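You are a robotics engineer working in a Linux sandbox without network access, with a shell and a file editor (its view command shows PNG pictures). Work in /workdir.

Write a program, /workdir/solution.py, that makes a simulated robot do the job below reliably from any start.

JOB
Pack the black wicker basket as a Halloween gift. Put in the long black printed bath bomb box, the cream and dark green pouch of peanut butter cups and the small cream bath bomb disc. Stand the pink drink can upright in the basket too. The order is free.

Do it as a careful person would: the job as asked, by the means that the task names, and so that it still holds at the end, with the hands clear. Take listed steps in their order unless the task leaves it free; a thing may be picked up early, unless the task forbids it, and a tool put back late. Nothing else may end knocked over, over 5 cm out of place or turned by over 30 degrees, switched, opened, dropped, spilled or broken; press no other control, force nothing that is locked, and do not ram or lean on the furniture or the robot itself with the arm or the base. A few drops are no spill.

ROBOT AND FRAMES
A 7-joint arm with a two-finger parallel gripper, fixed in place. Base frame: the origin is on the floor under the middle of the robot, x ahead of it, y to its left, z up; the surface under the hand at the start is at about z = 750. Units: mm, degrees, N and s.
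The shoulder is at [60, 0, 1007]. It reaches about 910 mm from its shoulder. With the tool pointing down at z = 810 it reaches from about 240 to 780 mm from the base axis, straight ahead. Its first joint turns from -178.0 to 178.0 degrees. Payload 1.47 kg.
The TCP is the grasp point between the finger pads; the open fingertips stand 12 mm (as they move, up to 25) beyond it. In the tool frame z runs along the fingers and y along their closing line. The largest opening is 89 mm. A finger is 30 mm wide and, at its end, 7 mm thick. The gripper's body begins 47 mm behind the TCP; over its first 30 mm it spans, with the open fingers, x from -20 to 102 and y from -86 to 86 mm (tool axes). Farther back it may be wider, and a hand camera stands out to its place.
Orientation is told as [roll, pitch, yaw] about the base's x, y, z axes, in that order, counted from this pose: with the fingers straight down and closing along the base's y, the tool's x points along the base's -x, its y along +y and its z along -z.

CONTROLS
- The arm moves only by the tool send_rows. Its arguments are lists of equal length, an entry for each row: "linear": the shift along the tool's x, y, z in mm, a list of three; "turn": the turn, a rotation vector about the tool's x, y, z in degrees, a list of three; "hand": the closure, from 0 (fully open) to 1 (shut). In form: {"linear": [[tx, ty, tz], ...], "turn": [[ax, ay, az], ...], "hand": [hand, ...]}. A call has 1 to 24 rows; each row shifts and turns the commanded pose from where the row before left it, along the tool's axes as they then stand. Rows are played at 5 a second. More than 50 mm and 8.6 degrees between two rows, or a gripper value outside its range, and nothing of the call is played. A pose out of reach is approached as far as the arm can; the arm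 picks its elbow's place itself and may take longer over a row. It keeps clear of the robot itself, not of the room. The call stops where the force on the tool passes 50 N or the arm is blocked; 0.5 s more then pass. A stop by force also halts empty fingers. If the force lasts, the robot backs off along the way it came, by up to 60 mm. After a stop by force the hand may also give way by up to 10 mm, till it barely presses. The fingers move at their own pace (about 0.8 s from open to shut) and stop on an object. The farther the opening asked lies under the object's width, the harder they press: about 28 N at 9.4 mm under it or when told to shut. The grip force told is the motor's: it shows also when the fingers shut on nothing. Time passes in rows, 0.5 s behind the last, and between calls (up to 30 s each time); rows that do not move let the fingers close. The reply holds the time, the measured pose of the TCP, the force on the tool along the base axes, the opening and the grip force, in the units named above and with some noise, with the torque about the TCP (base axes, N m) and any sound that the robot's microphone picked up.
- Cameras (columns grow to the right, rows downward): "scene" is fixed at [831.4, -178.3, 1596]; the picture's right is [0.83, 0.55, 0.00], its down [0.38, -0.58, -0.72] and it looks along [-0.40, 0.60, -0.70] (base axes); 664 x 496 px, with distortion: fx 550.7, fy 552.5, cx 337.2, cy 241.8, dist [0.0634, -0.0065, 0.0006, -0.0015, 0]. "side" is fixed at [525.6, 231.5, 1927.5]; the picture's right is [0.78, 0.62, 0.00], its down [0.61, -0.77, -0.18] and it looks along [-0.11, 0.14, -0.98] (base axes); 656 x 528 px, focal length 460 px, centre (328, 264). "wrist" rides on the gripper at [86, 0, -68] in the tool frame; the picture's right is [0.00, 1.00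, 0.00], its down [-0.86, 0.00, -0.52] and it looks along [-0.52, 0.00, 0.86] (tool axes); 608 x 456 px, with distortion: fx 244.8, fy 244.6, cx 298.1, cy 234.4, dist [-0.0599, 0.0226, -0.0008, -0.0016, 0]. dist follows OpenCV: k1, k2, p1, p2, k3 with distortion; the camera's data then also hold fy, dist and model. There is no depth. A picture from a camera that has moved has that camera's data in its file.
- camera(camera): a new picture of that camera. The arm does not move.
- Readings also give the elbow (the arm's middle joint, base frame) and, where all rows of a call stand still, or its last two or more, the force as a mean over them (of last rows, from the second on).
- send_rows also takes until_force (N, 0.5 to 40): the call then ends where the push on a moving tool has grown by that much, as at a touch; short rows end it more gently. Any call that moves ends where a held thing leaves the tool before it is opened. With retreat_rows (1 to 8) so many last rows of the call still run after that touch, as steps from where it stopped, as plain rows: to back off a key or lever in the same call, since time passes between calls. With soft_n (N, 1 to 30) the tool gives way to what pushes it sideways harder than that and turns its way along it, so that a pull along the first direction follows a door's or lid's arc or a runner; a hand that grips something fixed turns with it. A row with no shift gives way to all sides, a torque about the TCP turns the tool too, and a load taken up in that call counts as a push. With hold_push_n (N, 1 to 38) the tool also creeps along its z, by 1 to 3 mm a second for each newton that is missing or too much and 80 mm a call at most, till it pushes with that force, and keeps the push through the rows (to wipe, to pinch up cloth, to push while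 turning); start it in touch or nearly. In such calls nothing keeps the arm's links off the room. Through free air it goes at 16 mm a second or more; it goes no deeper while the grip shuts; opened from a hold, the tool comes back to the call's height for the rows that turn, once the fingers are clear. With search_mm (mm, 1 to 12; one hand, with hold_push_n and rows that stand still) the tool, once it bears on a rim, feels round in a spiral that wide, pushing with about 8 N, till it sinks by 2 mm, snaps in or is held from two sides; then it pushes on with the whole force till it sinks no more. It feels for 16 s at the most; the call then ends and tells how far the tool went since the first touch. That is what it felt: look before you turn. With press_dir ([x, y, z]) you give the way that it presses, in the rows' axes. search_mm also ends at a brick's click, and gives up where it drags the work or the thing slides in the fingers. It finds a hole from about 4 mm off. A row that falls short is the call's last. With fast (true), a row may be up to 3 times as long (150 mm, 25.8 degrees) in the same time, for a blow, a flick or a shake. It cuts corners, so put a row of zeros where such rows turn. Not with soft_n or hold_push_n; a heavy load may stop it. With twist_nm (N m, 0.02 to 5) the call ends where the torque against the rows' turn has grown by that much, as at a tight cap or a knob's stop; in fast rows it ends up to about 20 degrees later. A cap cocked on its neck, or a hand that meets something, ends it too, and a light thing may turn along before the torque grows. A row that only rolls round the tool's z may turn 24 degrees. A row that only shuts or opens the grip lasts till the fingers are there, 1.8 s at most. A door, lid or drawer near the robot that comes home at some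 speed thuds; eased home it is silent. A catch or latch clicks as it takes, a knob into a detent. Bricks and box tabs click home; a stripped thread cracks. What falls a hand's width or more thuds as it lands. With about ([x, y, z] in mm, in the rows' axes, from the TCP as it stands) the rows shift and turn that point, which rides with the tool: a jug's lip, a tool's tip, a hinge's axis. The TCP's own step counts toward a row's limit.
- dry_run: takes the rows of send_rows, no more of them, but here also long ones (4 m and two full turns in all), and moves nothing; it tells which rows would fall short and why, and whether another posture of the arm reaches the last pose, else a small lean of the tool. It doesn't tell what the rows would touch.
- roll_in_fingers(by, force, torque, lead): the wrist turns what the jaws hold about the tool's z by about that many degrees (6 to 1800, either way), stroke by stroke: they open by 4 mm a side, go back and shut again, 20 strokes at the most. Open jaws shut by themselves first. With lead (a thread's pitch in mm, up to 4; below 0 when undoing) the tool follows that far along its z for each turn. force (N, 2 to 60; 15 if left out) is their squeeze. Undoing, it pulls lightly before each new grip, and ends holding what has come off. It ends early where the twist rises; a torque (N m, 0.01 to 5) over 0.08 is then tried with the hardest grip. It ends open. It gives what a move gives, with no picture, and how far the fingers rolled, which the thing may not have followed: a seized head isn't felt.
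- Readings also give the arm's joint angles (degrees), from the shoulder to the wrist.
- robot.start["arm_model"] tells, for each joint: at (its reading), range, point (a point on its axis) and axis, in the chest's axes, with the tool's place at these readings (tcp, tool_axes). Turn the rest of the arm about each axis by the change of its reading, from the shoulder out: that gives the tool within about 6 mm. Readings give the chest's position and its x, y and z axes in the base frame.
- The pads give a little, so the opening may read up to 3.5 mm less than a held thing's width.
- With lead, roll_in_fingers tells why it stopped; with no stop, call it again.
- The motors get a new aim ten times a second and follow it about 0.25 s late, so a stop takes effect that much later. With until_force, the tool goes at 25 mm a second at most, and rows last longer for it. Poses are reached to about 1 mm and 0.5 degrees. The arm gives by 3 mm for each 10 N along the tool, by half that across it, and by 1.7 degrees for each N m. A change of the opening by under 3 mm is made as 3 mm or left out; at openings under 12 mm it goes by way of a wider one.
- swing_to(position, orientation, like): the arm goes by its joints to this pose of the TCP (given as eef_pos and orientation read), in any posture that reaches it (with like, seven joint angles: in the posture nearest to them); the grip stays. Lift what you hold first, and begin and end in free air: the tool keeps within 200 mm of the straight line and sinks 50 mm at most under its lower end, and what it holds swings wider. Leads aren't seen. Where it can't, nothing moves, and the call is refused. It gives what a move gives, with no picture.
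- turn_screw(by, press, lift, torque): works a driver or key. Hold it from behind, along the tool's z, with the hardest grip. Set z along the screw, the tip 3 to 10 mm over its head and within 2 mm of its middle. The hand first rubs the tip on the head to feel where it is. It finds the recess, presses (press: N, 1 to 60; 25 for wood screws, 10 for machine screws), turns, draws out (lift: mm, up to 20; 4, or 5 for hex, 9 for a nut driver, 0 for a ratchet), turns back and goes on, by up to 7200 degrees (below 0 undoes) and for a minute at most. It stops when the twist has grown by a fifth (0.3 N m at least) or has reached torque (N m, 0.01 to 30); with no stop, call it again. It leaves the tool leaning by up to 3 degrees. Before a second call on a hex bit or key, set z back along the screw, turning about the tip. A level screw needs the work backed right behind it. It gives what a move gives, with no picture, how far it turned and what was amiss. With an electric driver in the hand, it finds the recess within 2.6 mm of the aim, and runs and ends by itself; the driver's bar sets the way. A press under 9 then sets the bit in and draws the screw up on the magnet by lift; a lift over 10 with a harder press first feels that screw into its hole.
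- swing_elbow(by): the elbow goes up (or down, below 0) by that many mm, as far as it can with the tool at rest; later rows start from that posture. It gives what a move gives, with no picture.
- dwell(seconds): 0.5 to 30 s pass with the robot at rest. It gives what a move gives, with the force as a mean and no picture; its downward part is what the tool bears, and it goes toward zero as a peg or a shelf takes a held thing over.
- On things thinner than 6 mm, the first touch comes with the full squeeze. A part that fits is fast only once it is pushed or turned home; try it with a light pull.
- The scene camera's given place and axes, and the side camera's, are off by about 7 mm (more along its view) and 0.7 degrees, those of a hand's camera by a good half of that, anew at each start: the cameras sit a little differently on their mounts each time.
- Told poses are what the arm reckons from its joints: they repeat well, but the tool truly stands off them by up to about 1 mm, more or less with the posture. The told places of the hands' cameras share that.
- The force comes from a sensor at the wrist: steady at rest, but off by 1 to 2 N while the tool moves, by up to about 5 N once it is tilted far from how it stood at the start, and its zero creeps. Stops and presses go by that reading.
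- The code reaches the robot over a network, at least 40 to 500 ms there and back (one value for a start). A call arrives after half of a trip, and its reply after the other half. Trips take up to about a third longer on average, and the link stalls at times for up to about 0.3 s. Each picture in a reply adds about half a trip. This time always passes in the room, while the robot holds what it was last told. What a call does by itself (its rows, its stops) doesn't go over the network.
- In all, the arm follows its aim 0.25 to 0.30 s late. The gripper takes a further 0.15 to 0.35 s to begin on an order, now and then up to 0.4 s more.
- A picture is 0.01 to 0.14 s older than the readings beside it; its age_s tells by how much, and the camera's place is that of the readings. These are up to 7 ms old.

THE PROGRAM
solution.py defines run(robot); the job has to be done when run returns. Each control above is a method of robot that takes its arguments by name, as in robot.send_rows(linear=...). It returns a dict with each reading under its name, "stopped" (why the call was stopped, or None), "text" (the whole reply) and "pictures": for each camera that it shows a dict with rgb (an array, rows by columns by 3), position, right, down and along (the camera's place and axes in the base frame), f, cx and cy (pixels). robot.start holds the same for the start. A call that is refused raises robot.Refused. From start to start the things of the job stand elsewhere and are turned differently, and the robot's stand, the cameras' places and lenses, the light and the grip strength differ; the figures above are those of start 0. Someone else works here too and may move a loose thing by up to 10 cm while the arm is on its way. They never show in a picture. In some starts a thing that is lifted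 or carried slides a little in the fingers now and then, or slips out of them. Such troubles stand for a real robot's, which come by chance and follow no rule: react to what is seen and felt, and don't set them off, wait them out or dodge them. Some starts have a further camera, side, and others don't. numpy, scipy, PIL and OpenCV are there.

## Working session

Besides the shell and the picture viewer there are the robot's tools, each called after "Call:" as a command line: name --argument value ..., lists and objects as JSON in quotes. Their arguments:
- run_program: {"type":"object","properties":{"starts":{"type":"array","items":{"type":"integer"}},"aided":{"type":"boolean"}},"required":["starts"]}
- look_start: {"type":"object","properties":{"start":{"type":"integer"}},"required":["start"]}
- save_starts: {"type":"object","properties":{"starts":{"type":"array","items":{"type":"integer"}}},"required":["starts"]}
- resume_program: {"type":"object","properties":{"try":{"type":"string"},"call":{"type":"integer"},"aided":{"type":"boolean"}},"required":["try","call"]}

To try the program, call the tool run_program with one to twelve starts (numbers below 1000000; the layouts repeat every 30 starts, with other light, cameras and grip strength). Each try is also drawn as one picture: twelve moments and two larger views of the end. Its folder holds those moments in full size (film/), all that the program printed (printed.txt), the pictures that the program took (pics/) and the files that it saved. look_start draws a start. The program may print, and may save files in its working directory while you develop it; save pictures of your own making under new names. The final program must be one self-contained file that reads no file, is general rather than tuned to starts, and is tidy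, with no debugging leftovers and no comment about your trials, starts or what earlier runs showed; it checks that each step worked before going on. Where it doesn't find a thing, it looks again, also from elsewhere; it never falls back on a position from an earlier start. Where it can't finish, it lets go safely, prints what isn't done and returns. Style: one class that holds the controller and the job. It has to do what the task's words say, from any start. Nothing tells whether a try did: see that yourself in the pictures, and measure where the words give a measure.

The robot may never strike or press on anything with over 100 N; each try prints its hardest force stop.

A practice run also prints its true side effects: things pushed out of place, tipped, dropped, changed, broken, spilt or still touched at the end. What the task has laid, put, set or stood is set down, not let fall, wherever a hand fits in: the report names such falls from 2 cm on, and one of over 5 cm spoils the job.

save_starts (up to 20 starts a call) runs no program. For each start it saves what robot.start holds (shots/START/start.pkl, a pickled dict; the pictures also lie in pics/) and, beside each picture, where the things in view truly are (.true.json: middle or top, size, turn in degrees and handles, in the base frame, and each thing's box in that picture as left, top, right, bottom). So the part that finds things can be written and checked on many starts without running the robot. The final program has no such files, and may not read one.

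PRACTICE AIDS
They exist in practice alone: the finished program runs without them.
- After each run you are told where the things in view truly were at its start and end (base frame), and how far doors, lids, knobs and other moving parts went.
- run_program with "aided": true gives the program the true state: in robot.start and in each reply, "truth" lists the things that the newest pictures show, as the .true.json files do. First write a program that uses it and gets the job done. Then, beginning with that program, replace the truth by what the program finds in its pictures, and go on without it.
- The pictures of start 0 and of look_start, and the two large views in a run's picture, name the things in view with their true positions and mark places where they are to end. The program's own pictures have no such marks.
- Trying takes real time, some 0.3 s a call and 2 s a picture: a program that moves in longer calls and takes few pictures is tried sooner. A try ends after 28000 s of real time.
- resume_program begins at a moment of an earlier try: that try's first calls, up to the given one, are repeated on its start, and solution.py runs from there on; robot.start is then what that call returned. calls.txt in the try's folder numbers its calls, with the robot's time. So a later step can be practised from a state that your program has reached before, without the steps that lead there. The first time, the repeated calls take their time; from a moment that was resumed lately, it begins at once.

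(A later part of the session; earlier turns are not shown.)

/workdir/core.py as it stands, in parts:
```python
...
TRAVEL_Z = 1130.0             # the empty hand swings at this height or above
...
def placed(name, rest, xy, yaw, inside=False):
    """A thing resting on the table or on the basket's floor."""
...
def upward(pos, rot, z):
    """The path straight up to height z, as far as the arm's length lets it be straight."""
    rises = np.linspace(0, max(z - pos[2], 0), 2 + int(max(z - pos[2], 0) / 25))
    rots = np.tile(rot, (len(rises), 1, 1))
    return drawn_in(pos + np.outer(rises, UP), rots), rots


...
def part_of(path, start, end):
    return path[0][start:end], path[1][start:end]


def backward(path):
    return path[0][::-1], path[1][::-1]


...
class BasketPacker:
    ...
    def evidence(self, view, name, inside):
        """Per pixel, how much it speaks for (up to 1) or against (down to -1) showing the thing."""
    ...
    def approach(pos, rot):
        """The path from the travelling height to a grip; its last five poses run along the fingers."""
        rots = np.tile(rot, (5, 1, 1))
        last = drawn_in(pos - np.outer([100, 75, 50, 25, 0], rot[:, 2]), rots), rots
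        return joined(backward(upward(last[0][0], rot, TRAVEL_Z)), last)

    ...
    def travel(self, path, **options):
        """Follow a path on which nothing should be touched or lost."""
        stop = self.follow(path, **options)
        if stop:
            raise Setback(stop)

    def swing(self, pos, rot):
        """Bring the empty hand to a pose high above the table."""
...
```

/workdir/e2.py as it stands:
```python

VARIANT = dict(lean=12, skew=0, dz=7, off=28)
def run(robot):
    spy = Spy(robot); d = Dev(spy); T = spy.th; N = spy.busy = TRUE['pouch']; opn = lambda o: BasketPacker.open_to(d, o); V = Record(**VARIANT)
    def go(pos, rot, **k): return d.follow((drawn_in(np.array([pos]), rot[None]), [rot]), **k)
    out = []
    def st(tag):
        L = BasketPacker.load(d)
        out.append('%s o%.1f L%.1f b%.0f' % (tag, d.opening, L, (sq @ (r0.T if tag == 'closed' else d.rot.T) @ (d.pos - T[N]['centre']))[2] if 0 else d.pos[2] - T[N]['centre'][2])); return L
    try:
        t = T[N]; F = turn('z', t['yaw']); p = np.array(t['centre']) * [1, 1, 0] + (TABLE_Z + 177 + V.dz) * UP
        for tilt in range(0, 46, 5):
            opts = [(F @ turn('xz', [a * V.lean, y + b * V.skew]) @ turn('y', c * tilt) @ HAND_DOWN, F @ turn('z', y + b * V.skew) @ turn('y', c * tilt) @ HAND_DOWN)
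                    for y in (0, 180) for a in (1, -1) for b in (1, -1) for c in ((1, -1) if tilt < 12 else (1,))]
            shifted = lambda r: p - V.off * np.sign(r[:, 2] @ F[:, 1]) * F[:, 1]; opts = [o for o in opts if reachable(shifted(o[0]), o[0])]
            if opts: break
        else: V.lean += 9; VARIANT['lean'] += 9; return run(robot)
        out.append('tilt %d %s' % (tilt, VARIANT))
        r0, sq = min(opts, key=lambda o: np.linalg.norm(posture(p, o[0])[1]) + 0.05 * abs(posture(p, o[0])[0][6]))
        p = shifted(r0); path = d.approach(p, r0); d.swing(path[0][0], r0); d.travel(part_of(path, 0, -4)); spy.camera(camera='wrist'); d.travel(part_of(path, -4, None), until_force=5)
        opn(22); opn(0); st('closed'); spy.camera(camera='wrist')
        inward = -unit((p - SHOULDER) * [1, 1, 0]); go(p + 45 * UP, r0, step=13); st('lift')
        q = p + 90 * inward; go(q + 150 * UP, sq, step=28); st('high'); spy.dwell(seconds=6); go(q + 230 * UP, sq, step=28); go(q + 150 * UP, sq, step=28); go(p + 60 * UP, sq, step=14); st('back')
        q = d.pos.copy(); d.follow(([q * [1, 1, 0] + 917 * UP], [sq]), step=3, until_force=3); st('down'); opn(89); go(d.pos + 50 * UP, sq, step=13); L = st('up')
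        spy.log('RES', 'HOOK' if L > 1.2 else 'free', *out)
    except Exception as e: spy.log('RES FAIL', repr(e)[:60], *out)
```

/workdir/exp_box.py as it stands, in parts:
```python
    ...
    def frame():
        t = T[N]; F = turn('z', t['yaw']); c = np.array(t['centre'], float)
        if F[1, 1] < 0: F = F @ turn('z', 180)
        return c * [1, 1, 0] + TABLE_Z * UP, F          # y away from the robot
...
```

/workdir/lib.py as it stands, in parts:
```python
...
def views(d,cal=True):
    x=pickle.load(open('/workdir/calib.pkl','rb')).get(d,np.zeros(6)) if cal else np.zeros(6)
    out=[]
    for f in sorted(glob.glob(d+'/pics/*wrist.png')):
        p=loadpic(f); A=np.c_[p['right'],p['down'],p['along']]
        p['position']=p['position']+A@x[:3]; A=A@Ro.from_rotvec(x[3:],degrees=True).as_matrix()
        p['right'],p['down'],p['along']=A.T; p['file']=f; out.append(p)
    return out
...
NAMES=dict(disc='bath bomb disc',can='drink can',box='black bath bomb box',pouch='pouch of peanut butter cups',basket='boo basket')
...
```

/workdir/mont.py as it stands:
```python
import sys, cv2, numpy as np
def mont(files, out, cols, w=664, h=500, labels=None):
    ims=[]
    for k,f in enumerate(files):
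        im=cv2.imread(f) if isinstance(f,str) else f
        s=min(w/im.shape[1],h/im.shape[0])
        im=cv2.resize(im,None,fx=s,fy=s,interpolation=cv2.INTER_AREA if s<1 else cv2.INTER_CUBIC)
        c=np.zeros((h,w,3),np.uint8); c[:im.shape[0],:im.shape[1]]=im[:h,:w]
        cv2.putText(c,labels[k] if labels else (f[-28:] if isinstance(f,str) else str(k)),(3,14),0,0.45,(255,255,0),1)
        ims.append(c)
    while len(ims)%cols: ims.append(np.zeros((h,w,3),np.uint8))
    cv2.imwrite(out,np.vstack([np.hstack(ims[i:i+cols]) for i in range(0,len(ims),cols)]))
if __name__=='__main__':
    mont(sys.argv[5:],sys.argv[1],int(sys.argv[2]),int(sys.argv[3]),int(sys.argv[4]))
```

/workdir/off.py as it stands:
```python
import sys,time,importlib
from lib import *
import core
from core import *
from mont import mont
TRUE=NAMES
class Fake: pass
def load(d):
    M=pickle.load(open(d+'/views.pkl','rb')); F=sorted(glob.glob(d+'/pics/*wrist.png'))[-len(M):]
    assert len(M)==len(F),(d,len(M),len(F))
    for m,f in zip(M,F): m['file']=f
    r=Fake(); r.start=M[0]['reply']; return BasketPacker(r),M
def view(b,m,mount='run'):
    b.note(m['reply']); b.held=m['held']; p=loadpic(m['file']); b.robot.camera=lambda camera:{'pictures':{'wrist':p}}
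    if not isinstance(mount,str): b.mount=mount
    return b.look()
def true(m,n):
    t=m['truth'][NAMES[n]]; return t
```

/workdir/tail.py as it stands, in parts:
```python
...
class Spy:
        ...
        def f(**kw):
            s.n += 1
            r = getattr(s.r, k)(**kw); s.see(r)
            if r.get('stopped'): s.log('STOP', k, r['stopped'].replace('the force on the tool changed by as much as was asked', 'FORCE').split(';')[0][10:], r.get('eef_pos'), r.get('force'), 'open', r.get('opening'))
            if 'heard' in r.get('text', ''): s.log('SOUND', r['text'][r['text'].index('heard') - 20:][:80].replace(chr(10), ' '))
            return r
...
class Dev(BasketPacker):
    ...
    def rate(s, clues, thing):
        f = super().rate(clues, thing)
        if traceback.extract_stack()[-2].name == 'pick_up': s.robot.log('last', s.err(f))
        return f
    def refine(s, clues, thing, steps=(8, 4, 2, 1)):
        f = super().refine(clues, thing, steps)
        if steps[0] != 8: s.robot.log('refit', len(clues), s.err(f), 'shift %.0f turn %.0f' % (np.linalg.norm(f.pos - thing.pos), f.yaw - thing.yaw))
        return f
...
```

```bash
cd /workdir && python3 - <<'E'
s=open('e2.py').read()
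s=s.replace("VARIANT = dict(lean=12, skew=0, dz=7, off=28)","VARIANT = dict(lean=0, skew=25, dz=2, off=5)")
s=s.replace("shifted = lambda r: p - V.off * np.sign(r[:, 2] @ F[:, 1]) * F[:, 1];","shifted = lambda r: p + V.off * F[:, 1];")
s=s.replace("range(0, 46, 5)","range(30, 46, 5)").replace("V.lean += 9; VARIANT['lean'] += 9","VARIANT['lean'] += 4")
s=s.replace("path = d.approach(p, r0); d.swing(path[0][0], r0); d.travel(part_of(path, 0, -4)); spy.camera(camera='wrist'); d.travel(part_of(path, -4, None), until_force=5)","path = backward(upward(p, r0, TRAVEL_Z)); d.swing(path[0][0], r0); d.travel(part_of(path, 0, -3)); d.travel(part_of(path, -3, None), until_force=5); spy.camera(camera='wrist')")
s=s.replace("opn(22); opn(0)","opn(0)")
open('e2.py','w').write(s)
E
cat core.py tail.py e2.py > solution.py
```

```text
(no output)
```

Call:
run_program --starts '[6,1,17,2,10,24]' --aided true

```text
start 6: the program ran to its end; ended at 43 s after 21 calls; force stops 0; side effects: none; picture: runs/042_start6/film.png
truly, at the start (base frame, mm): black bath bomb box middle [617.0, 472.0, 804.0], turned -102.0 degrees; boo basket middle [414.0, 244.0, 846.0], turned 135.0 degrees; pouch of peanut butter cups middle [838.0, 41.0, 847.0], turned -78.0 degrees; drink can middle [395.0, 635.0, 807.0], turned -143.0 degrees; basket top [414.0, 244.0, 756.0], turned 135.0 degrees; bath bomb disc middle [146.0, 426.0, 773.0], turned -178.0 degrees
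truly, at the end (base frame, mm): black bath bomb box middle [617.0, 472.0, 804.0], turned -102.0 degrees; boo basket middle [414.0, 244.0, 846.0], turned 135.0 degrees; pouch of peanut butter cups middle [848.0, 40.0, 845.0]; drink can middle [395.0, 635.0, 807.0], turned -143.0 degrees; basket top [414.0, 244.0, 756.0], turned 135.0 degrees; bath bomb disc middle [146.0, 426.0, 773.0], turned -178.0 degrees; wooden gift tag middle [820.0, -120.0, 752.0], turned 129.0 degrees; ink pad middle [703.0, -89.0, 757.0], turned 135.0 degrees; boo stamp middle [739.0, -194.0, 786.0], turned 145.0 degrees; wooden gift tag middle [764.0, 269.0, 752.0], turned 85.0 degrees; ink pad lid middle [652.0, -140.0, 753.0], turned to 180.0 degrees (shut 0.0, open 180.0); pumpkin lamp button middle [910.0, -221.0, 761.0], slid to -0.0 (shut 0.0, open 2.0); pumpkin lamp middle [866.0, -265.0, 824.0], turned 135.0 degrees; wooden gift tag middle [803.0, 343.0, 752.0], turned 143.0 degrees; jar candle middle [1103.0, 269.0, 799.0], turned 143.0 degrees; navy gift box middle [1096.0, 318.0, 816.0], turned 135.0 degrees
truly, parts that move: ink pad lid turns from 0 (shut) to 180 (open) degrees: 180 at the start, 180 to 180 on the way, 180 at the end; bath bomb box flap turns from 0 (shut) to 150 (open) degrees: 0 at the start, 0 to 0 on the way, 0 at the end; pumpkin lamp button slides from 0 (shut) to 2 (open) mm: -0 at the start, -0 to -0 on the way, -0 at the end

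start 1: the program ran to its end; ended at 47 s after 21 calls; force stops 0; side effects: none; picture: runs/042_start1/film.png
truly, at the start (base frame, mm): black bath bomb box middle [706.0, -207.0, 804.0], turned 104.0 degrees; boo basket middle [465.0, -170.0, 846.0], turned 90.0 degrees; pouch of peanut butter cups middle [616.0, -646.0, 847.0], turned 56.0 degrees; drink can middle [716.0, 159.0, 807.0], turned -104.0 degrees; basket top [465.0, -170.0, 756.0], turned 90.0 degrees; bath bomb disc middle [582.0, 158.0, 773.0], turned -148.0 degrees
truly, at the end (base frame, mm): black bath bomb box middle [706.0, -207.0, 804.0], turned 104.0 degrees; boo basket middle [465.0, -170.0, 846.0], turned 90.0 degrees; pouch of peanut butter cups middle [564.0, -623.0, 845.0]; drink can middle [716.0, 159.0, 807.0], turned -104.0 degrees; basket top [465.0, -170.0, 756.0], turned 90.0 degrees; bath bomb disc middle [582.0, 158.0, 773.0], turned -148.0 degrees; ink pad middle [434.0, -610.0, 757.0], turned 90.0 degrees; wooden gift tag middle [495.0, -715.0, 752.0], turned 84.0 degrees; boo stamp middle [385.0, -710.0, 786.0], turned 100.0 degrees; ink pad lid middle [362.0, -610.0, 753.0], turned to 180.0 degrees (shut 0.0, open 180.0); pumpkin lamp middle [425.0, -850.0, 824.0], turned 90.0 degrees; pumpkin lamp button middle [487.0, -850.0, 761.0], slid to -0.0 (shut 0.0, open 2.0); wooden gift tag middle [730.0, -400.0, 752.0], turned 40.0 degrees; wooden gift tag middle [810.0, -375.0, 752.0], turned 98.0 degrees
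truly, parts that move: ink pad lid turns from 0 (shut) to 180 (open) degrees: 180 at the start, 180 to 180 on the way, 180 at the end; pumpkin lamp button slides from 0 (shut) to 2 (open) mm: -0 at the start, -0 to -0 on the way, -0 at the end

start 17: the program ran to its end; ended at 47 s after 23 calls; force stops 0; side effects: none; picture: runs/042_start17/film.png
truly, at the start (base frame, mm): black bath bomb box middle [704.0, 525.0, 804.0], turned 31.0 degrees; boo basket middle [414.0, 315.0, 846.0], turned 135.0 degrees; pouch of peanut butter cups middle [816.0, 86.0, 847.0], turned -146.0 degrees; drink can middle [54.0, 657.0, 807.0], turned -13.0 degrees; basket top [414.0, 315.0, 756.0], turned 135.0 degrees; bath bomb disc middle [134.0, 501.0, 773.0], turned -65.0 degrees
truly, at the end (base frame, mm): black bath bomb box middle [704.0, 525.0, 804.0], turned 31.0 degrees; boo basket middle [414.0, 315.0, 846.0], turned 135.0 degrees; pouch of peanut butter cups middle [847.0, 77.0, 845.0]; drink can middle [54.0, 657.0, 807.0], turned -13.0 degrees; basket top [414.0, 315.0, 756.0], turned 135.0 degrees; bath bomb disc middle [134.0, 501.0, 773.0], turned -65.0 degrees; wooden gift tag middle [820.0, -50.0, 752.0], turned 129.0 degrees; ink pad middle [703.0, -18.0, 757.0], turned 135.0 degrees; boo stamp middle [739.0, -124.0, 786.0], turned 145.0 degrees; ink pad lid middle [652.0, -69.0, 753.0], turned to 180.0 degrees (shut 0.0, open 180.0); pumpkin lamp middle [866.0, -194.0, 824.0], turned 135.0 degrees; pumpkin lamp button middle [910.0, -151.0, 761.0], slid to -0.0 (shut 0.0, open 2.0); wooden gift tag middle [764.0, 339.0, 752.0], turned 85.0 degrees; wooden gift tag middle [803.0, 414.0, 752.0], turned 143.0 degrees; jar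 candle middle [1103.0, 339.0, 799.0], turned 143.0 degrees
truly, parts that move: ink pad lid turns from 0 (shut) to 180 (open) degrees: 180 at the start, 180 to 180 on the way, 180 at the end; pumpkin lamp button slides from 0 (shut) to 2 (open) mm: -0 at the start, -0 to -0 on the way, -0 at the end

start 2: the program ran to its end; ended at 43 s after 21 calls; force stops 0; side effects: none; picture: runs/042_start2/film.png
truly, at the start (base frame, mm): black bath bomb box middle [578.0, 571.0, 804.0], turned -24.0 degrees; boo basket middle [449.0, 279.0, 846.0], turned 135.0 degrees; pouch of peanut butter cups middle [735.0, 137.0, 847.0], turned -53.0 degrees; drink can middle [185.0, 515.0, 807.0], turned 11.0 degrees; basket top [449.0, 279.0, 756.0], turned 135.0 degrees; bath bomb disc middle [158.0, 415.0, 773.0], turned 162.0 degrees
truly, at the end (base frame, mm): black bath bomb box middle [578.0, 571.0, 804.0], turned -24.0 degrees; boo basket middle [449.0, 279.0, 846.0], turned 135.0 degrees; pouch of peanut butter cups middle [737.0, 154.0, 845.0]; drink can middle [185.0, 515.0, 807.0], turned 11.0 degrees; basket top [449.0, 279.0, 756.0], turned 135.0 degrees; bath bomb disc middle [158.0, 415.0, 773.0], turned 162.0 degrees; wooden gift tag middle [799.0, 304.0, 752.0], turned 85.0 degrees; ink pad middle [738.0, -54.0, 757.0], turned 135.0 degrees; ink pad lid middle [687.0, -105.0, 753.0], turned to 180.0 degrees (shut 0.0, open 180.0); wooden gift tag middle [856.0, -85.0, 752.0], turned 129.0 degrees; wooden gift tag middle [838.0, 378.0, 752.0], turned 143.0 degrees; boo stamp middle [774.0, -159.0, 786.0], turned 145.0 degrees; bath bomb box flap middle [694.0, 519.0, 803.0], turned to 0.0 degrees (shut 0.0, open 150.0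); pumpkin lamp middle [902.0, -230.0, 824.0], turned 135.0 degrees
truly, parts that move: ink pad lid turns from 0 (shut) to 180 (open) degrees: 180 at the start, 180 to 180 on the way, 180 at the end; bath bomb box flap turns from 0 (shut) to 150 (open) degrees: 0 at the start, 0 to 0 on the way, 0 at the end

start 10: the program ran to its end; ended at 40 s after 21 calls; force stops 0; side effects: none; picture: runs/042_start10/film.png
truly, at the start (base frame, mm): black bath bomb box middle [648.0, 70.0, 804.0], turned -114.0 degrees; boo basket middle [415.0, -120.0, 846.0], turned 90.0 degrees; pouch of peanut butter cups middle [620.0, -568.0, 847.0], turned 77.0 degrees; drink can middle [679.0, 326.0, 807.0], turned 122.0 degrees; basket top [415.0, -120.0, 756.0], turned 90.0 degrees; bath bomb disc middle [340.0, 401.0, 773.0], turned -111.0 degrees
truly, at the end (base frame, mm): black bath bomb box middle [648.0, 70.0, 804.0], turned -114.0 degrees; boo basket middle [415.0, -120.0, 846.0], turned 90.0 degrees; pouch of peanut butter cups middle [603.0, -553.0, 845.0]; drink can middle [679.0, 326.0, 807.0], turned 122.0 degrees; basket top [415.0, -120.0, 756.0], turned 90.0 degrees; bath bomb disc middle [340.0, 401.0, 773.0], turned -111.0 degrees; wooden gift tag middle [445.0, -665.0, 752.0], turned 84.0 degrees; ink pad middle [384.0, -560.0, 757.0], turned 90.0 degrees; wooden gift tag middle [680.0, -350.0, 752.0], turned 40.0 degrees; boo stamp middle [335.0, -660.0, 786.0], turned 100.0 degrees; wooden gift tag middle [760.0, -325.0, 752.0], turned 98.0 degrees; jar candle middle [920.0, -590.0, 799.0], turned 98.0 degrees; pumpkin lamp button middle [437.0, -800.0, 761.0], slid to -0.0 (shut 0.0, open 2.0); pumpkin lamp middle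 [375.0, -800.0, 824.0], turned 90.0 degrees; ink pad lid middle [312.0, -560.0, 753.0], turned to 180.0 degrees (shut 0.0, open 180.0); navy gift box middle [950.0, -550.0, 816.0], turned 90.0 degrees
truly, parts that move: pumpkin lamp button slides from 0 (shut) to 2 (open) mm: -0 at the start, -0 to -0 on the way, -0 at the end; ink pad lid turns from 0 (shut) to 180 (open) degrees: 180 at the start, 180 to 180 on the way, 180 at the end

start 24: the program ran to its end; ended at 43 s after 21 calls; force stops 0; side effects: none; picture: runs/042_start24/film.png
truly, at the start (base frame, mm): black bath bomb box middle [646.0, 460.0, 804.0], turned 178.0 degrees; boo basket middle [414.0, 244.0, 846.0], turned 135.0 degrees; pouch of peanut butter cups middle [760.0, 51.0, 847.0], turned -74.0 degrees; drink can middle [95.0, 544.0, 807.0], turned -67.0 degrees; basket top [414.0, 244.0, 756.0], turned 135.0 degrees; bath bomb disc middle [276.0, 585.0, 773.0], turned -17.0 degrees
truly, at the end (base frame, mm): black bath bomb box middle [646.0, 460.0, 804.0], turned 178.0 degrees; boo basket middle [414.0, 244.0, 846.0], turned 135.0 degrees; pouch of peanut butter cups middle [771.0, 58.0, 845.0]; drink can middle [95.0, 544.0, 807.0], turned -67.0 degrees; basket top [414.0, 244.0, 756.0], turned 135.0 degrees; bath bomb disc middle [276.0, 585.0, 773.0], turned -17.0 degrees; ink pad middle [703.0, -89.0, 757.0], turned 135.0 degrees; wooden gift tag middle [820.0, -120.0, 752.0], turned 129.0 degrees; wooden gift tag middle [764.0, 269.0, 752.0], turned 85.0 degrees; ink pad lid middle [652.0, -140.0, 753.0], turned to 180.0 degrees (shut 0.0, open 180.0); boo stamp middle [739.0, -194.0, 786.0], turned 145.0 degrees; wooden gift tag middle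 [803.0, 343.0, 752.0], turned 143.0 degrees; pumpkin lamp middle [866.0, -265.0, 824.0], turned 135.0 degrees; pumpkin lamp button middle [910.0, -221.0, 761.0], slid to -0.0 (shut 0.0, open 2.0); jar candle middle [1103.0, 269.0, 799.0], turned 143.0 degrees
truly, parts that move: ink pad lid turns from 0 (shut) to 180 (open) degrees: 180 at the start, 180 to 180 on the way, 180 at the end; pumpkin lamp button slides from 0 (shut) to 2 (open) mm: -0 at the start, -0 to -0 on the way, -0 at the end
```

```bash
cd /workdir; for d in runs/042_*; do echo $d $(grep -E "RES|left" $d/log.txt | sed "s/'skew.*}//" | cut -c1-250); done
```

```text
runs/042_start1 [21 47s] RES free tilt 45 {'lean': 20, closed o1.5 L-0.2 b84 lift o1.5 L2.1 b117 high o1.5 L2.1 b121 back o1.2 L2.2 b115 down o1.5 L-0.2 b105 up o88.8 L-0.1 b154
runs/042_start10 [21 40s] RES free tilt 30 {'lean': 0, closed o1.6 L0.1 b83 lift o1.6 L2.0 b91 high o1.6 L2.4 b88 back o1.6 L2.4 b102 down o1.6 L-0.2 b93 up o88.8 L0.3 b142
runs/042_start17 [23 47s] RES free tilt 30 {'lean': 0, closed o1.9 L-0.4 b84 lift o1.5 L2.0 b115 high o1.5 L2.0 b116 back o1.5 L1.9 b113 down o1.9 L-1.0 b95 up o88.8 L-0.3 b142
runs/042_start2 [21 43s] RES free tilt 30 {'lean': 0, closed o1.5 L-0.3 b83 lift o1.3 L1.9 b88 high o1.3 L1.6 b88 back o1.3 L1.8 b86 down o1.3 L-0.9 b80 up o88.8 L-0.1 b128
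runs/042_start24 [21 43s] RES free tilt 30 {'lean': 0, closed o1.5 L0.2 b82 lift o1.5 L2.5 b87 high o1.5 L2.1 b88 back o1.2 L2.3 b88 down o1.2 L-0.6 b81 up o88.5 L0.2 b129
runs/042_start6 [21 43s] RES free tilt 45 {'lean': 0, closed o1.7 L-0.1 b84 lift o1.7 L2.2 b88 high o1.7 L2.1 b88 back o1.7 L2.2 b94 down o1.7 L-0.2 b90 up o88.7 L0.2 b139
```

```bash
cd /workdir && cat > t_close.py <<'E'
from off import *
import collections
np.set_printoptions(precision=1,suppress=True,linewidth=200)
rows=collections.defaultdict(list); tiles=[]
for d in sorted(glob.glob('runs/0*')):
    if d[5:8] not in sys.argv[1].split(',') or not glob.glob(d+'/views.pkl'): continue
    b,M=load(d); last=None
    for m in M:
        if m['basket'] is None or m['pos'][2]>1100 or m['held']: view(b,m,m['mount']) if m is M[0] or m is M[5] else 0; continue
        T=[t for t in m['things'].values() if not t.inside and np.hypot(*(t.pos-m['pos'])[:2])<90]
        if not T: continue
        t=min(T,key=lambda t:np.hypot(*(t.pos-m['pos'])[:2])); tr=m['truth'][NAMES[t.name]]
        b.basket=m['basket']; b.things=m['things']; v=view(b,m,m['mount'])
        moved=np.hypot(*(t.pos[:2]-tr['centre'][:2]))>20
        stage=0 if last is None or last[0]!=t.name or m['n']-last[1]>2 else last[2]+1; last=(t.name,m['n'],stage)
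        if stage==0 or True:
            c=[b.evidence(v,t.name,False)]; f=b.refine(c,t,(4,2,1)); e=(f.pos[:2]-tr['centre'][:2])@t.frame[:2,:2]
            if stage==0: seen=placed(t.name,t.rest,t.pos+t.frame@((t.frame.T@(f.pos-t.pos))*[t.name in('can','disc'),1,0]),f.yaw)
            bare=b.rate(c,placed(seen.name,seen.rest,seen.pos,seen.yaw)).bare
            rows[t.name,stage,moved].append((abs(e[0]),abs(e[1]),abs(f.yaw-t.yaw),f.bare,bare,d[5:],m['n']))
for k in sorted(rows):
    A=np.array([r[:5] for r in rows[k]]); print(k,len(A),'med',np.median(A,0).round(2).tolist(),'max',A.max(0).round(2).tolist(),'min bare',A[:,3:].min(0).round(2).tolist(),[rows[k][i][5:] for i in set(A.argmax(0)[[1,4]])] if not k[2] else '')
E
time python3 t_close.py 008,009,011,033 2>&1 | cut -c1-230
```

```text
('box', 0, np.False_) 29 med [5.57, 0.86, 0.91, 0.05, 0.05] max [17.42, 4.51, 3.64, 0.25, 0.27] min bare [0.02, 0.02] [('033_start14', 50)]
('box', 1, np.False_) 29 med [8.25, 0.76, 0.91, 0.04, 0.04] max [27.44, 5.49, 3.64, 0.23, 0.24] min bare [0.02, 0.02] [('011_start14', 51), ('033_start20', 115)]
('box', 2, np.False_) 29 med [7.22, 1.03, 0.91, 0.06, 0.06] max [81.71, 13.74, 5.46, 0.21, 0.24] min bare [0.01, 0.01] [('009_start9', 66), ('011_start19', 54)]
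('can', 0, np.False_) 32 med [1.0, 1.0, 0.0, 0.03, 0.03] max [3.0, 3.0, 1.99, 0.07, 0.07] min bare [0.01, 0.01] [('009_start8', 70), ('011_start20', 26)]
('can', 0, np.True_) 2 med [2.5, 1.0, 0.0, 0.04, 0.04] max [4.0, 1.0, 0.0, 0.04, 0.04] min bare [0.04, 0.04] 
('can', 1, np.False_) 30 med [1.0, 1.0, 0.0, 0.03, 0.04] max [4.0, 5.0, 4.98, 0.08, 0.08] min bare [0.01, 0.01] [('033_start20', 70), ('011_start20', 28)]
('can', 1, np.True_) 2 med [18.0, 51.0, 0.0, 0.13, 0.53] max [31.0, 100.0, 0.0, 0.2, 0.66] min bare [0.05, 0.39] 
('can', 2, np.False_) 30 med [1.0, 1.5, 0.0, 0.04, 0.05] max [16.34, 6.56, 11.96, 0.08, 0.15] min bare [0.01, 0.02] [('033_start20', 72)]
('disc', 0, np.False_) 35 med [0.92, 0.69, 2.29, 0.04, 0.04] max [4.79, 3.0, 16.04, 0.1, 0.1] min bare [0.01, 0.01] [('033_start20', 322), ('009_start5', 24)]
('disc', 1, np.False_) 35 med [0.93, 0.92, 2.29, 0.05, 0.05] max [8.53, 12.94, 82.51, 0.17, 0.09] min bare [0.01, 0.01] [('011_start18', 28), ('009_start8', 26)]
('disc', 2, np.False_) 32 med [1.29, 1.21, 2.29, 0.05, 0.06] max [50.74, 71.15, 89.39, 0.2, 0.34] min bare [0.0, 0.02] [('009_start8', 28), ('009_start4', 28)]
('pouch', 0, np.False_) 36 med [6.39, 2.09, 1.4, 0.07, 0.08] max [23.91, 9.19, 9.08, 0.14, 0.14] min bare [0.01, 0.01] [('009_start4', 141), ('009_start10', 70)]
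('pouch', 1, np.False_) 36 med [4.35, 2.04, 1.4, 0.09, 0.11] max [21.25, 9.42, 6.99, 0.19, 0.23] min bare [0.02, 0.01] [('009_start4', 190), ('009_start4', 275)]
('pouch', 2, np.False_) 36 med [3.06, 1.7, 3.14, 0.1, 0.13] max [10.2, 10.28, 9.78, 0.21, 0.26] min bare [0.03, 0.01] [('009_start4', 145), ('009_start4', 391)]
real	0m51.902s
user	0m50.446s
sys	0m1.940s
```

```bash
cd /workdir; wc -l core.py tail.py; sed -n 1,420p core.py
```

```text
 1203 core.py
   97 tail.py
 1300 total
"""Pack the Halloween basket: bath bomb disc, bath bomb box, drink can (upright) and pouch.

The hand's camera surveys the table. Shape models are fitted to the outlines in its pictures,
and everything else on the table becomes a height map. Each thing is then gripped, carried and
set down along a path that is checked for reach and room, and the basket is looked at again.
Lengths are in mm, angles in degrees, forces in N.
"""
import contextlib
import itertools
from collections import Counter
from types import SimpleNamespace as Record

import cv2
import numpy as np
from scipy.optimize import least_squares
from scipy.spatial import ConvexHull
from scipy.spatial.transform import Rotation


# ---------------------------------------------------------------- geometry helpers

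def unit(v):
    return v / np.maximum(np.linalg.norm(v, axis=-1, keepdims=True), 1e-9)


def dot(a, b):
    return np.sum(a * b, axis=-1)


def turn(axes, degrees):
    return Rotation.from_euler(axes, degrees, degrees=True).as_matrix()


def wrap(degrees, period=360):
    return (degrees + period / 2) % period - period / 2


def ramp(x, zero, one):
    return np.clip((x - zero) / (one - zero), 0, 1)


def round_kernel(radius):
    return cv2.getStructuringElement(cv2.MORPH_ELLIPSE, (2 * radius + 1, 2 * radius + 1))


def corners(xs, ys, zs):
    return np.array(list(itertools.product(xs, ys, zs)), float)


def circle(radius, z):
    a = np.radians(np.arange(0, 360, 18))
    return np.c_[radius * np.cos(a), radius * np.sin(a), np.full(len(a), z)]


def rounded_rectangle(half_x, half_y, radius, z):
    a = np.radians([0, 30, 60, 90])
    quarter = np.c_[half_x - radius + radius * np.cos(a), half_y - radius + radius * np.sin(a)]
    return np.array([[sx * x, sy * y, z] for sx in (-1, 1) for sy in (-1, 1) for x, y in quarter])


def lens(half_x, back, front, seam, z):
    """Cross-section of the pouch: two arcs that meet in its side seams."""
    t = np.array([-1, -0.75, -0.4, 0, 0.4, 0.75, 1])
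    return np.array([[half_x * s, seam + (y - seam) * (1 - s * s), z] for s in t for y in (back, front)])


def skin(parts, spacing):
    """Points spread over the surfaces of convex parts."""
    points = []
    for part in parts:
        for a, b, c in part[ConvexHull(part).simplices]:
            n = int(max(np.linalg.norm([b - a, c - a, c - b], axis=1)) / spacing * 2) + 1
            i, j = np.triu_indices(n + 1)
            points.append(a + np.outer(i, b - a) / n + np.outer(n - j, c - a) / n)
    points = np.concatenate(list(parts) + points)
    keep = np.unique(np.round(points / spacing), axis=0, return_index=True)[1]
    return np.concatenate(list(parts) + [points[keep]])


# ---------------------------------------------------------------- the robot

SHOULDER = np.array([60.0, 0.0, 1007.0])
UPPER_ARM, FOREARM = 297.7, 351.2
WRIST_BACK, WRIST_SIDE = 247.0, 76.0   # from the TCP to the middle of the wrist
MAX_SPAN, MIN_SPAN = 641.0, 215.0      # usable distances from shoulder to wrist
HAND_DOWN = np.diag([-1.0, 1.0, -1.0])
FULL_OPENING = 89.0
UP = np.array([0.0, 0.0, 1.0])
HAND_BODY = [
    np.r_[corners((-20, 20), (-52, 52), (-47,)), corners((-36, 36), (-52, 52), (-100, -150))],
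    np.r_[circle(50, -150), circle(55, -290)],                    # wrist
    corners((-58, -30), (-20, 20), (-85, -165)),                  # box on the hand's back
    corners((66, 108), (-20, 20), (-100, -48)),                   # camera
    np.r_[corners((75, 105), (-10, 10), (-100,)), corners((30, 55), (-10, 10), (-160,))],
]


def finger_parts(opening):
    """Convex parts of both fingers and their links, in the tool frame."""
    pad = opening / 2
    joint = -91 + np.sqrt(55**2 - (pad - 9) ** 2)
    parts = []
    for s in (-1, 1):
        tip = corners((-15, 15), (s * pad, s * (pad + 7)), (joint + 61,))
        root = corners((-15, 15), (s * pad, s * (pad + 13)), (joint + 24,))
        knob = corners((-16, 16), (s * (pad + 33),), (joint + 13,))
        knuckle = corners((-16, 16), (s * (pad + 12), s * (pad + 41)), (joint,))
        pivot = corners((-17, 17), (s * 20, s * 52), (-97,))
        parts += [np.r_[tip, root], np.r_[root, knob, knuckle], np.r_[knuckle, pivot]]
    return parts


def posture(pos, rot):
    """Elbow-up joint angles for tool poses, and the wrist's place as seen from the shoulder."""
    x, z = rot[..., 0], rot[..., 2]
    wrist = back = pos - WRIST_BACK * z - SHOULDER
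    for _ in range(8):
        span = np.clip(np.linalg.norm(wrist, axis=-1), 60, UPPER_ARM + FOREARM - 0.01)
        swing = np.arctan2(wrist[..., 1], wrist[..., 0])
        rise = np.arctan2(wrist[..., 2], np.hypot(wrist[..., 0], wrist[..., 1]))
        upper = rise + np.arccos((UPPER_ARM**2 + span**2 - FOREARM**2) / (2 * UPPER_ARM * span))
        lower = rise - np.arccos((FOREARM**2 + span**2 - UPPER_ARM**2) / (2 * FOREARM * span)) - np.radians(12.75)
        fore = np.stack([np.cos(lower) * np.cos(swing), np.cos(lower) * np.sin(swing), np.sin(lower)], -1)
        side = np.stack([-np.sin(swing), np.cos(swing), 0 * swing], -1)
        ahead = unit(np.cross(z, side))
        bend = dot(fore, ahead)[..., None]
        sideways = fore - dot(fore, z)[..., None] * z - bend * ahead
        out = unit(ahead * (bend**2 + 0.02) + sideways * bend)    # damped where the wrist is straight
        wrist = back - WRIST_SIDE * out
    hinge = np.cross(out, z)
    shoulder = np.radians(79.84) - upper
    joints = [swing, shoulder, 0 * swing, np.pi / 2 - shoulder - lower,
              np.arctan2(dot(np.cross(side, hinge), fore), dot(side, hinge)),
              np.arctan2(dot(fore, out), dot(fore, z)),
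              np.arctan2(dot(np.cross(out, x), z), dot(out, x))]
    return np.degrees(np.stack(joints, -1)), wrist


def reachable(pos, rot):
    joints, wrist = posture(pos, rot)
    span = np.linalg.norm(wrist, axis=-1)
    return ((span < MAX_SPAN) & (span > MIN_SPAN) & (np.hypot(wrist[..., 0], wrist[..., 1]) > 170)
            & (wrist[..., 2] > -90) & (abs(joints[..., 0]) < 125) & (abs(joints[..., 4]) < 100)
            & (joints[..., 5] > -15) & (joints[..., 5] < 135) & (abs(joints[..., 6]) < 165))


def drawn_in(pos, rot):
    """The tool positions, moved towards the robot as far as the arm's length needs."""
    pos = np.array(pos, float)
    inward = -unit((pos - SHOULDER) * [1, 1, 0])
    for _ in range(12):
        excess = np.linalg.norm(posture(pos, rot)[1], axis=-1) - (MAX_SPAN - 1)
        if np.all(excess < 0.3):
            break
        pos += inward * np.maximum(excess, 0)[..., None]
    return pos


# ---------------------------------------------------------------- the things

TABLE_Z = 750.0
BASKET_FLOOR_Z = 756.0
RIM_HEIGHT, HANDLE_HEIGHT = 144.0, 193.0
_POUCH_TOP = np.r_[lens(78, -14, 28, -1, 28), lens(82, 14, 19, -3, 97.5)]

# Convex parts of each thing as it stands, about its middle, with x along its length.
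SHAPES = {
    "basket": [np.r_[rounded_rectangle(163, 113, 22, -72), rounded_rectangle(184, 134, 22, 64),
                     rounded_rectangle(180, 130, 22, 72)]],
    "disc": [(np.r_[circle(25, -8), circle(25, 8)][:, [0, 2, 1]] - [0, 0, 1.5]).clip([-25, -8, -23.5])],
    "box": [corners((-126, 126), (-18, 18), (-54, 54))],
    "can": [np.r_[circle(27, -57.5), circle(33, -50), circle(33, 44), circle(27, 57.5)]],
    "pouch": [np.r_[lens(70, -26, 30, 0, -97.5), lens(75, -35, 37, 0, -40), lens(78, -14, 28, -1, 28)],
              _POUCH_TOP[_POUCH_TOP[:, 0] <= 0], _POUCH_TOP[_POUCH_TOP[:, 0] >= 0]],
}
TITLES = {"disc": "bath bomb disc", "box": "bath bomb box", "can": "drink can",
          "pouch": "pouch of peanut butter cups", "basket": "basket"}

# The ways a thing can rest: its turn from standing, its middle's height, the period of its yaw.
RESTS = {
    "basket": {"standing": (np.eye(3), 72, 180)},
    "disc": {"standing": (np.eye(3), 23.5, 180), "lying": (turn("x", 90), 8, 15)},
    "box": {"standing": (np.eye(3), 54, 180), "lying": (turn("x", 90), 18, 180)},
    "can": {"standing": (np.eye(3), 57.5, 15), "lying": (turn("y", 90), 33, 180)},
    "pouch": {"standing": (np.eye(3), 97.5, 360), "lying": (turn("x", 94), 30, 360)},
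}


def grip_kind(width, opening, height, top, **choices):
    """A way to grip: the thing's width there, the opening to come with, the TCP's height over the ground,
    and the height that the hand's body has to clear.

    The choices, in the thing's frame: yaws of the fingers' flat sides, tilts of the hand in that plane, leans
    and skews out of it (which the thing follows as the fingers close), offsets along it, how much higher the
    grip may be, and the rest in which the thing is set down.
    """
    usual = dict(yaws=(0, 180), tilts=range(-40, 41, 5), leans=(0,), skews=(0,), along=(0,), slack=12, ends="standing")
    return Record(width=width, opening=opening, height=height, top=top, **{**usual, **choices})


ANY_YAW, ANY_LEAN = range(0, 360, 15), range(-30, 31, 3)
GRIPS = {
    ("disc", "standing"): [grip_kind(16, 48, 33, 47), grip_kind(50, 76, 31, 47, yaws=(90, 270)),
                           grip_kind(16, 64, 33, 47, skews=(-30, -15, 15, 30))],
    ("disc", "lying"): [grip_kind(50, 76, 26, 16, yaws=ANY_YAW, ends="lying")],
    ("box", "standing"): [grip_kind(36, 76, 80, 108, leans=ANY_LEAN, along=(0, -25, 25))],
    ("can", "standing"): [grip_kind(66, 89, 85, 115, yaws=ANY_YAW)],
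    ("can", "lying"): [grip_kind(66, 89, 35, 0, yaws=(0,), tilts=range(35, 61, 5), along=(22,)),
                       grip_kind(66, 89, 35, 66, ends="lying")],
    ("pouch", "standing"): [grip_kind(2, 89, 177, 195, leans=ANY_LEAN, slack=4)],
}
RAISING_GRIP = np.array([22, 0, 2]), turn("y", 45) @ HAND_DOWN    # on the lying can, from its top end

# The fingertips' way (along, outwards, up) from their touch on the edge of the lying box till it stands.
TIPPING_ARC = np.array([[0, 0, -3.5], [0, 12, -3], [0, 24, -5], [0, 36, -27], [0, 61, -22]])
TIPPING_OPENING = 24

# Where each thing is meant to stand (along and across the basket, turn), in the order of packing.
SLOTS = {"disc": (-85, -48, 0), "box": (0, -19, -9), "can": (-76, 59, 0), "pouch": (66, 49, -9)}

# Viewpoints of the survey: azimuth from the table's middle, radius, height, tilt and roll.
SURVEY = ([(a, 450, 1230, 33, 0) for a in (-60, -20, 20, 60)] + [(a, 660, 1190, 28, 0) for a in (51, 17, -17, -51)]
          + [(-25, 520, 1150, 5, -100), (25, 520, 1150, 5, 100)])

# The map of the table: square cells, rows along y and columns along x.
CELL = 4.0
MAP_ORIGIN = np.array([-500.0, -1100.0])
MAP_SIZE = (425, 550)
MAP_X, MAP_Y = np.meshgrid(MAP_ORIGIN[0] + CELL * np.arange(MAP_SIZE[0]),
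                           MAP_ORIGIN[1] + CELL * np.arange(MAP_SIZE[1]))
MAP_RADIUS = np.hypot(MAP_X - SHOULDER[0], MAP_Y - SHOULDER[1])
LEVEL, LEVELS = 6.0, 70       # the room above the table is mapped in layers
TRAVEL_Z = 1130.0             # the empty hand swings at this height or above
CARRY_GAP = 35.0              # room kept under a carried thing, which may hang lower than planned


def placed(name, rest, xy, yaw, inside=False):
    """A thing resting on the table or on the basket's floor."""
    tipped, height, _ = RESTS[name][rest]
    c, s = np.cos(np.radians(yaw)), np.sin(np.radians(yaw))
    frame = np.array([[c, -s, 0], [s, c, 0], [0, 0, 1]])
    ground = BASKET_FLOOR_Z if inside else TABLE_Z
    return Record(name=name, rest=rest, yaw=yaw, inside=inside, ground=ground, frame=frame,
                  rot=frame @ tipped, pos=np.array([xy[0], xy[1], ground + height]))


def parts_of(thing):
    return [part @ thing.rot.T + thing.pos for part in SHAPES[thing.name]]


def visible_parts(thing):
    """The parts that stand out in a picture: of the black box in the black basket, only its printed top."""
    parts = parts_of(thing)
    if thing.name == "box" and thing.inside:
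        return [parts[0][parts[0][:, 2] > thing.pos[2]]]
    return parts


def to_cells(points):
    return np.round((points[..., :2] - MAP_ORIGIN) / CELL).astype(np.int32)


def bearing(point):
    return np.degrees(np.arctan2(point[1] - SHOULDER[1], point[0] - SHOULDER[0]))


def viewpoint(azimuth, radius, z, tilt, roll=0):
    """A tool pose over the table. Rolled by 0, the camera is on the hand's far side; tilted by 31, it looks down."""
    pos = SHOULDER * [1, 1, 0] + turn("z", azimuth) @ [radius, 0, z]
    return pos, turn("z", azimuth + roll) @ turn("y", -tilt) @ turn("z", 180) @ HAND_DOWN


def upward(pos, rot, z):
    """The path straight up to height z, as far as the arm's length lets it be straight."""
    rises = np.linspace(0, max(z - pos[2], 0), 2 + int(max(z - pos[2], 0) / 25))
    rots = np.tile(rot, (len(rises), 1, 1))
    return drawn_in(pos + np.outer(rises, UP), rots), rots


def across(start, goal, long_way):
    """The path between two tool poses, round the robot; the hand spins the short or the long way."""
    change = goal[1] @ start[1].T
    x, y, z, w = Rotation.from_matrix(change).as_quat()
    spin = wrap(2 * np.degrees(np.arctan2(z, w)))
    tip = Rotation.from_matrix(turn("z", -spin) @ change).as_rotvec()
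    spin -= 360 * np.sign(spin) * long_way
    t = np.linspace(0, 1, 2 + int(max(np.linalg.norm(goal[0] - start[0]) / 25, abs(spin) / 6,
                                      np.degrees(np.linalg.norm(tip)) / 3)))
    rots = turn("z", spin * t[:, None]) @ Rotation.from_rotvec(np.outer(t, tip)).as_matrix() @ start[1]
    ends = [[bearing(p), np.hypot(*(p - SHOULDER)[:2]), p[2]] for p in (start[0], goal[0])]
    azimuth, radius, z = np.linspace(*ends, len(t)).T
    pos = np.c_[radius * np.cos(np.radians(azimuth)), radius * np.sin(np.radians(azimuth)), z] + SHOULDER * [1, 1, 0]
    return drawn_in(pos, rots), rots


def joined(*paths):
    return tuple(np.concatenate(halves) for halves in zip(*paths))


def part_of(path, start, end):
    return path[0][start:end], path[1][start:end]


def backward(path):
    return path[0][::-1], path[1][::-1]


def swept(points, path):
    """Points of the tool frame at each pose of the path."""
    return points @ path[1].transpose(0, 2, 1) + path[0][:, None]


def squeeze(room, wanted):
    """The cost of having less room than wanted."""
    return np.where(room < 1, np.inf, 150 * np.maximum(1 - room / wanted, 0) ** 2)


class Setback(Exception):
    """A step did not go as planned; the scene has to be looked at afresh."""


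class BasketPacker:
    def __init__(self, robot):
        self.robot = robot
        self.note(robot.start)
        self.closure = 0.0
        self.mount = None                     # correction of the hand camera's told pose
        self.cloth_colours = {}               # per camera, as last seen
        self.scene_views = []                 # the table as the survey found it
        self.things = {}
        self.basket = None
        self.held = None
        self.table = None
        self.clutter = None
        self.skins = {name: skin(parts, 10) for name, parts in SHAPES.items() if name != "basket"}
        self.handled = Counter()              # how often each thing has been gripped
        self.confirmed = set()                # the things that have been seen in the basket
        self.idle_looks = 0
        self.last_seen = {}
        self.hand_skins = {}
        self.room_map = None

    # ------------------------------------------------------------ pictures

    def look(self):
        """A view from the hand's camera, without what the hand and its load hide."""
        hidden = finger_parts(self.opening) + HAND_BODY[:1]
        return self.make_view("wrist", self.robot.camera(camera="wrist"), [part @ self.rot.T + self.pos for part in hidden])

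    def look_at_scene(self):
        return self.make_view("scene", self.robot.camera(camera="scene"))

    def make_view(self, camera, reply, hidden=()):
        """An undistorted picture with its colour classes; hidden are parts that block the view."""
        picture = reply["pictures"][camera]
        lens_matrix = np.array([[picture["f"], 0, picture["cx"]],
                                [0, picture.get("fy", picture["f"]), picture["cy"]], [0, 0, 1]])
        rgb = np.ascontiguousarray(picture["rgb"], np.uint8)
        rgb = cv2.undistort(rgb, lens_matrix, np.array(picture.get("dist", [0] * 5), float))
        view = Record(camera=camera, rgb=rgb, lens=lens_matrix, hidden=hidden,
                      told_eye=np.array(picture["position"], float),
                      told_axes=np.c_[picture["right"], picture["down"], picture["along"]])
        self.classify(view)
        self.aim(view)
        return view

    def aim(self, view):
        """Set the view's projection from the mount correction, and mask what the hand hides."""
        mount = np.zeros(6) if self.mount is None or view.camera != "wrist" else self.mount
        view.eye = view.told_eye + view.told_axes @ mount[:3]
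        view.project = view.lens @ (view.told_axes @ Rotation.from_rotvec(mount[3:], degrees=True).as_matrix()).T
        view.free = (view.rgb.max(axis=2) > 0) & ~self.mask(view, view.hidden, 22 if self.mount is None else 9)

    def classify(self, view):
        """Soft colour classes of the pixels, with the yellow cloth as the reference for the light."""
        rgb = view.rgb.astype(np.float32) + 1
        red, green, blue = rgb.transpose(2, 0, 1)
        yellow = (blue < 0.33 * green) & (green > 0.68 * red) & (green < 1.05 * red) & (red > 70)
        if yellow.sum() > 8000:
            self.cloth_colours[view.camera] = np.median(rgb[yellow], axis=0)
        cloth_red, cloth_green, _ = map(float, self.cloth_colours.get(view.camera, (190, 155, 15)))
        cast = cloth_green / cloth_red / 0.84
        g, b = green / red / cast, blue / green / cast
        light = np.maximum(red, green) / cloth_red
        view.cloth = ramp(b, 0.55, 0.25) * ramp(g, 0.66, 0.74) * ramp(g, 1.02, 0.95) * ramp(light, 0.3, 0.5)
        view.dark = ramp(light, 0.55, 0.3) * (1 - view.cloth)
        pale = ramp(b, 0.25, 0.55) * ramp(light, 0.3, 0.45)
        view.green = pale * ramp(g - 0.3 * b, 0.74, 0.8) * ramp(red, 250, 235)
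        view.cream = pale * ramp(g - 0.17 * b, 0.7, 0.745) * (1 - view.green)
        view.teal = ramp(g, 1.05, 1.2) * ramp(light, 0.65, 0.5) * ramp(light, 0.08, 0.14)
        view.pink = ramp(g - 0.2 * b, 0.65, 0.6) * ramp(b, 0.45, 0.65) * ramp(light, 0.3, 0.45)
        view.orange = ramp(g, 0.72, 0.62) * ramp(b, 0.65, 0.45) * ramp(light, 0.3, 0.45)

    @staticmethod
    def outlines(view, parts):
        """The parts' convex outlines in the picture, in sixteenths of a pixel."""
        outlines = []
        for part in parts:
            q = (part - view.eye) @ view.project.T
            if q[:, 2].max() > 10:
                pixels = q[:, :2] / np.maximum(q[:, 2:], 10)
                outlines.append(cv2.convexHull(np.round(pixels * 16).astype(np.int32)))
        return outlines

    def mask(self, view, parts, grow=0):
        mask = np.zeros(view.rgb.shape[:2], np.uint8)
        for outline in self.outlines(view, parts):
            cv2.fillConvexPoly(mask, outline, 1, cv2.LINE_8, 4)
        return (cv2.dilate(mask, round_kernel(grow)) if grow else mask) > 0

    @staticmethod
    def on_map(view, image, z, interpolation=cv2.INTER_LINEAR):
        """The image laid onto the map, as if all that it shows were at height z."""
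        cell_to_ray = np.c_[[CELL, 0, 0], [0, CELL, 0], np.r_[MAP_ORIGIN, z] - view.eye]
        ahead = view.project[2] @ cell_to_ray
        laid = cv2.warpPerspective(image, view.project @ cell_to_ray, MAP_SIZE,
                                   flags=interpolation | cv2.WARP_INVERSE_MAP)
        return laid * (np.add.outer(ahead[1] * np.arange(MAP_SIZE[1]), ahead[0] * np.arange(MAP_SIZE[0]))
                       + ahead[2] > 10)
```

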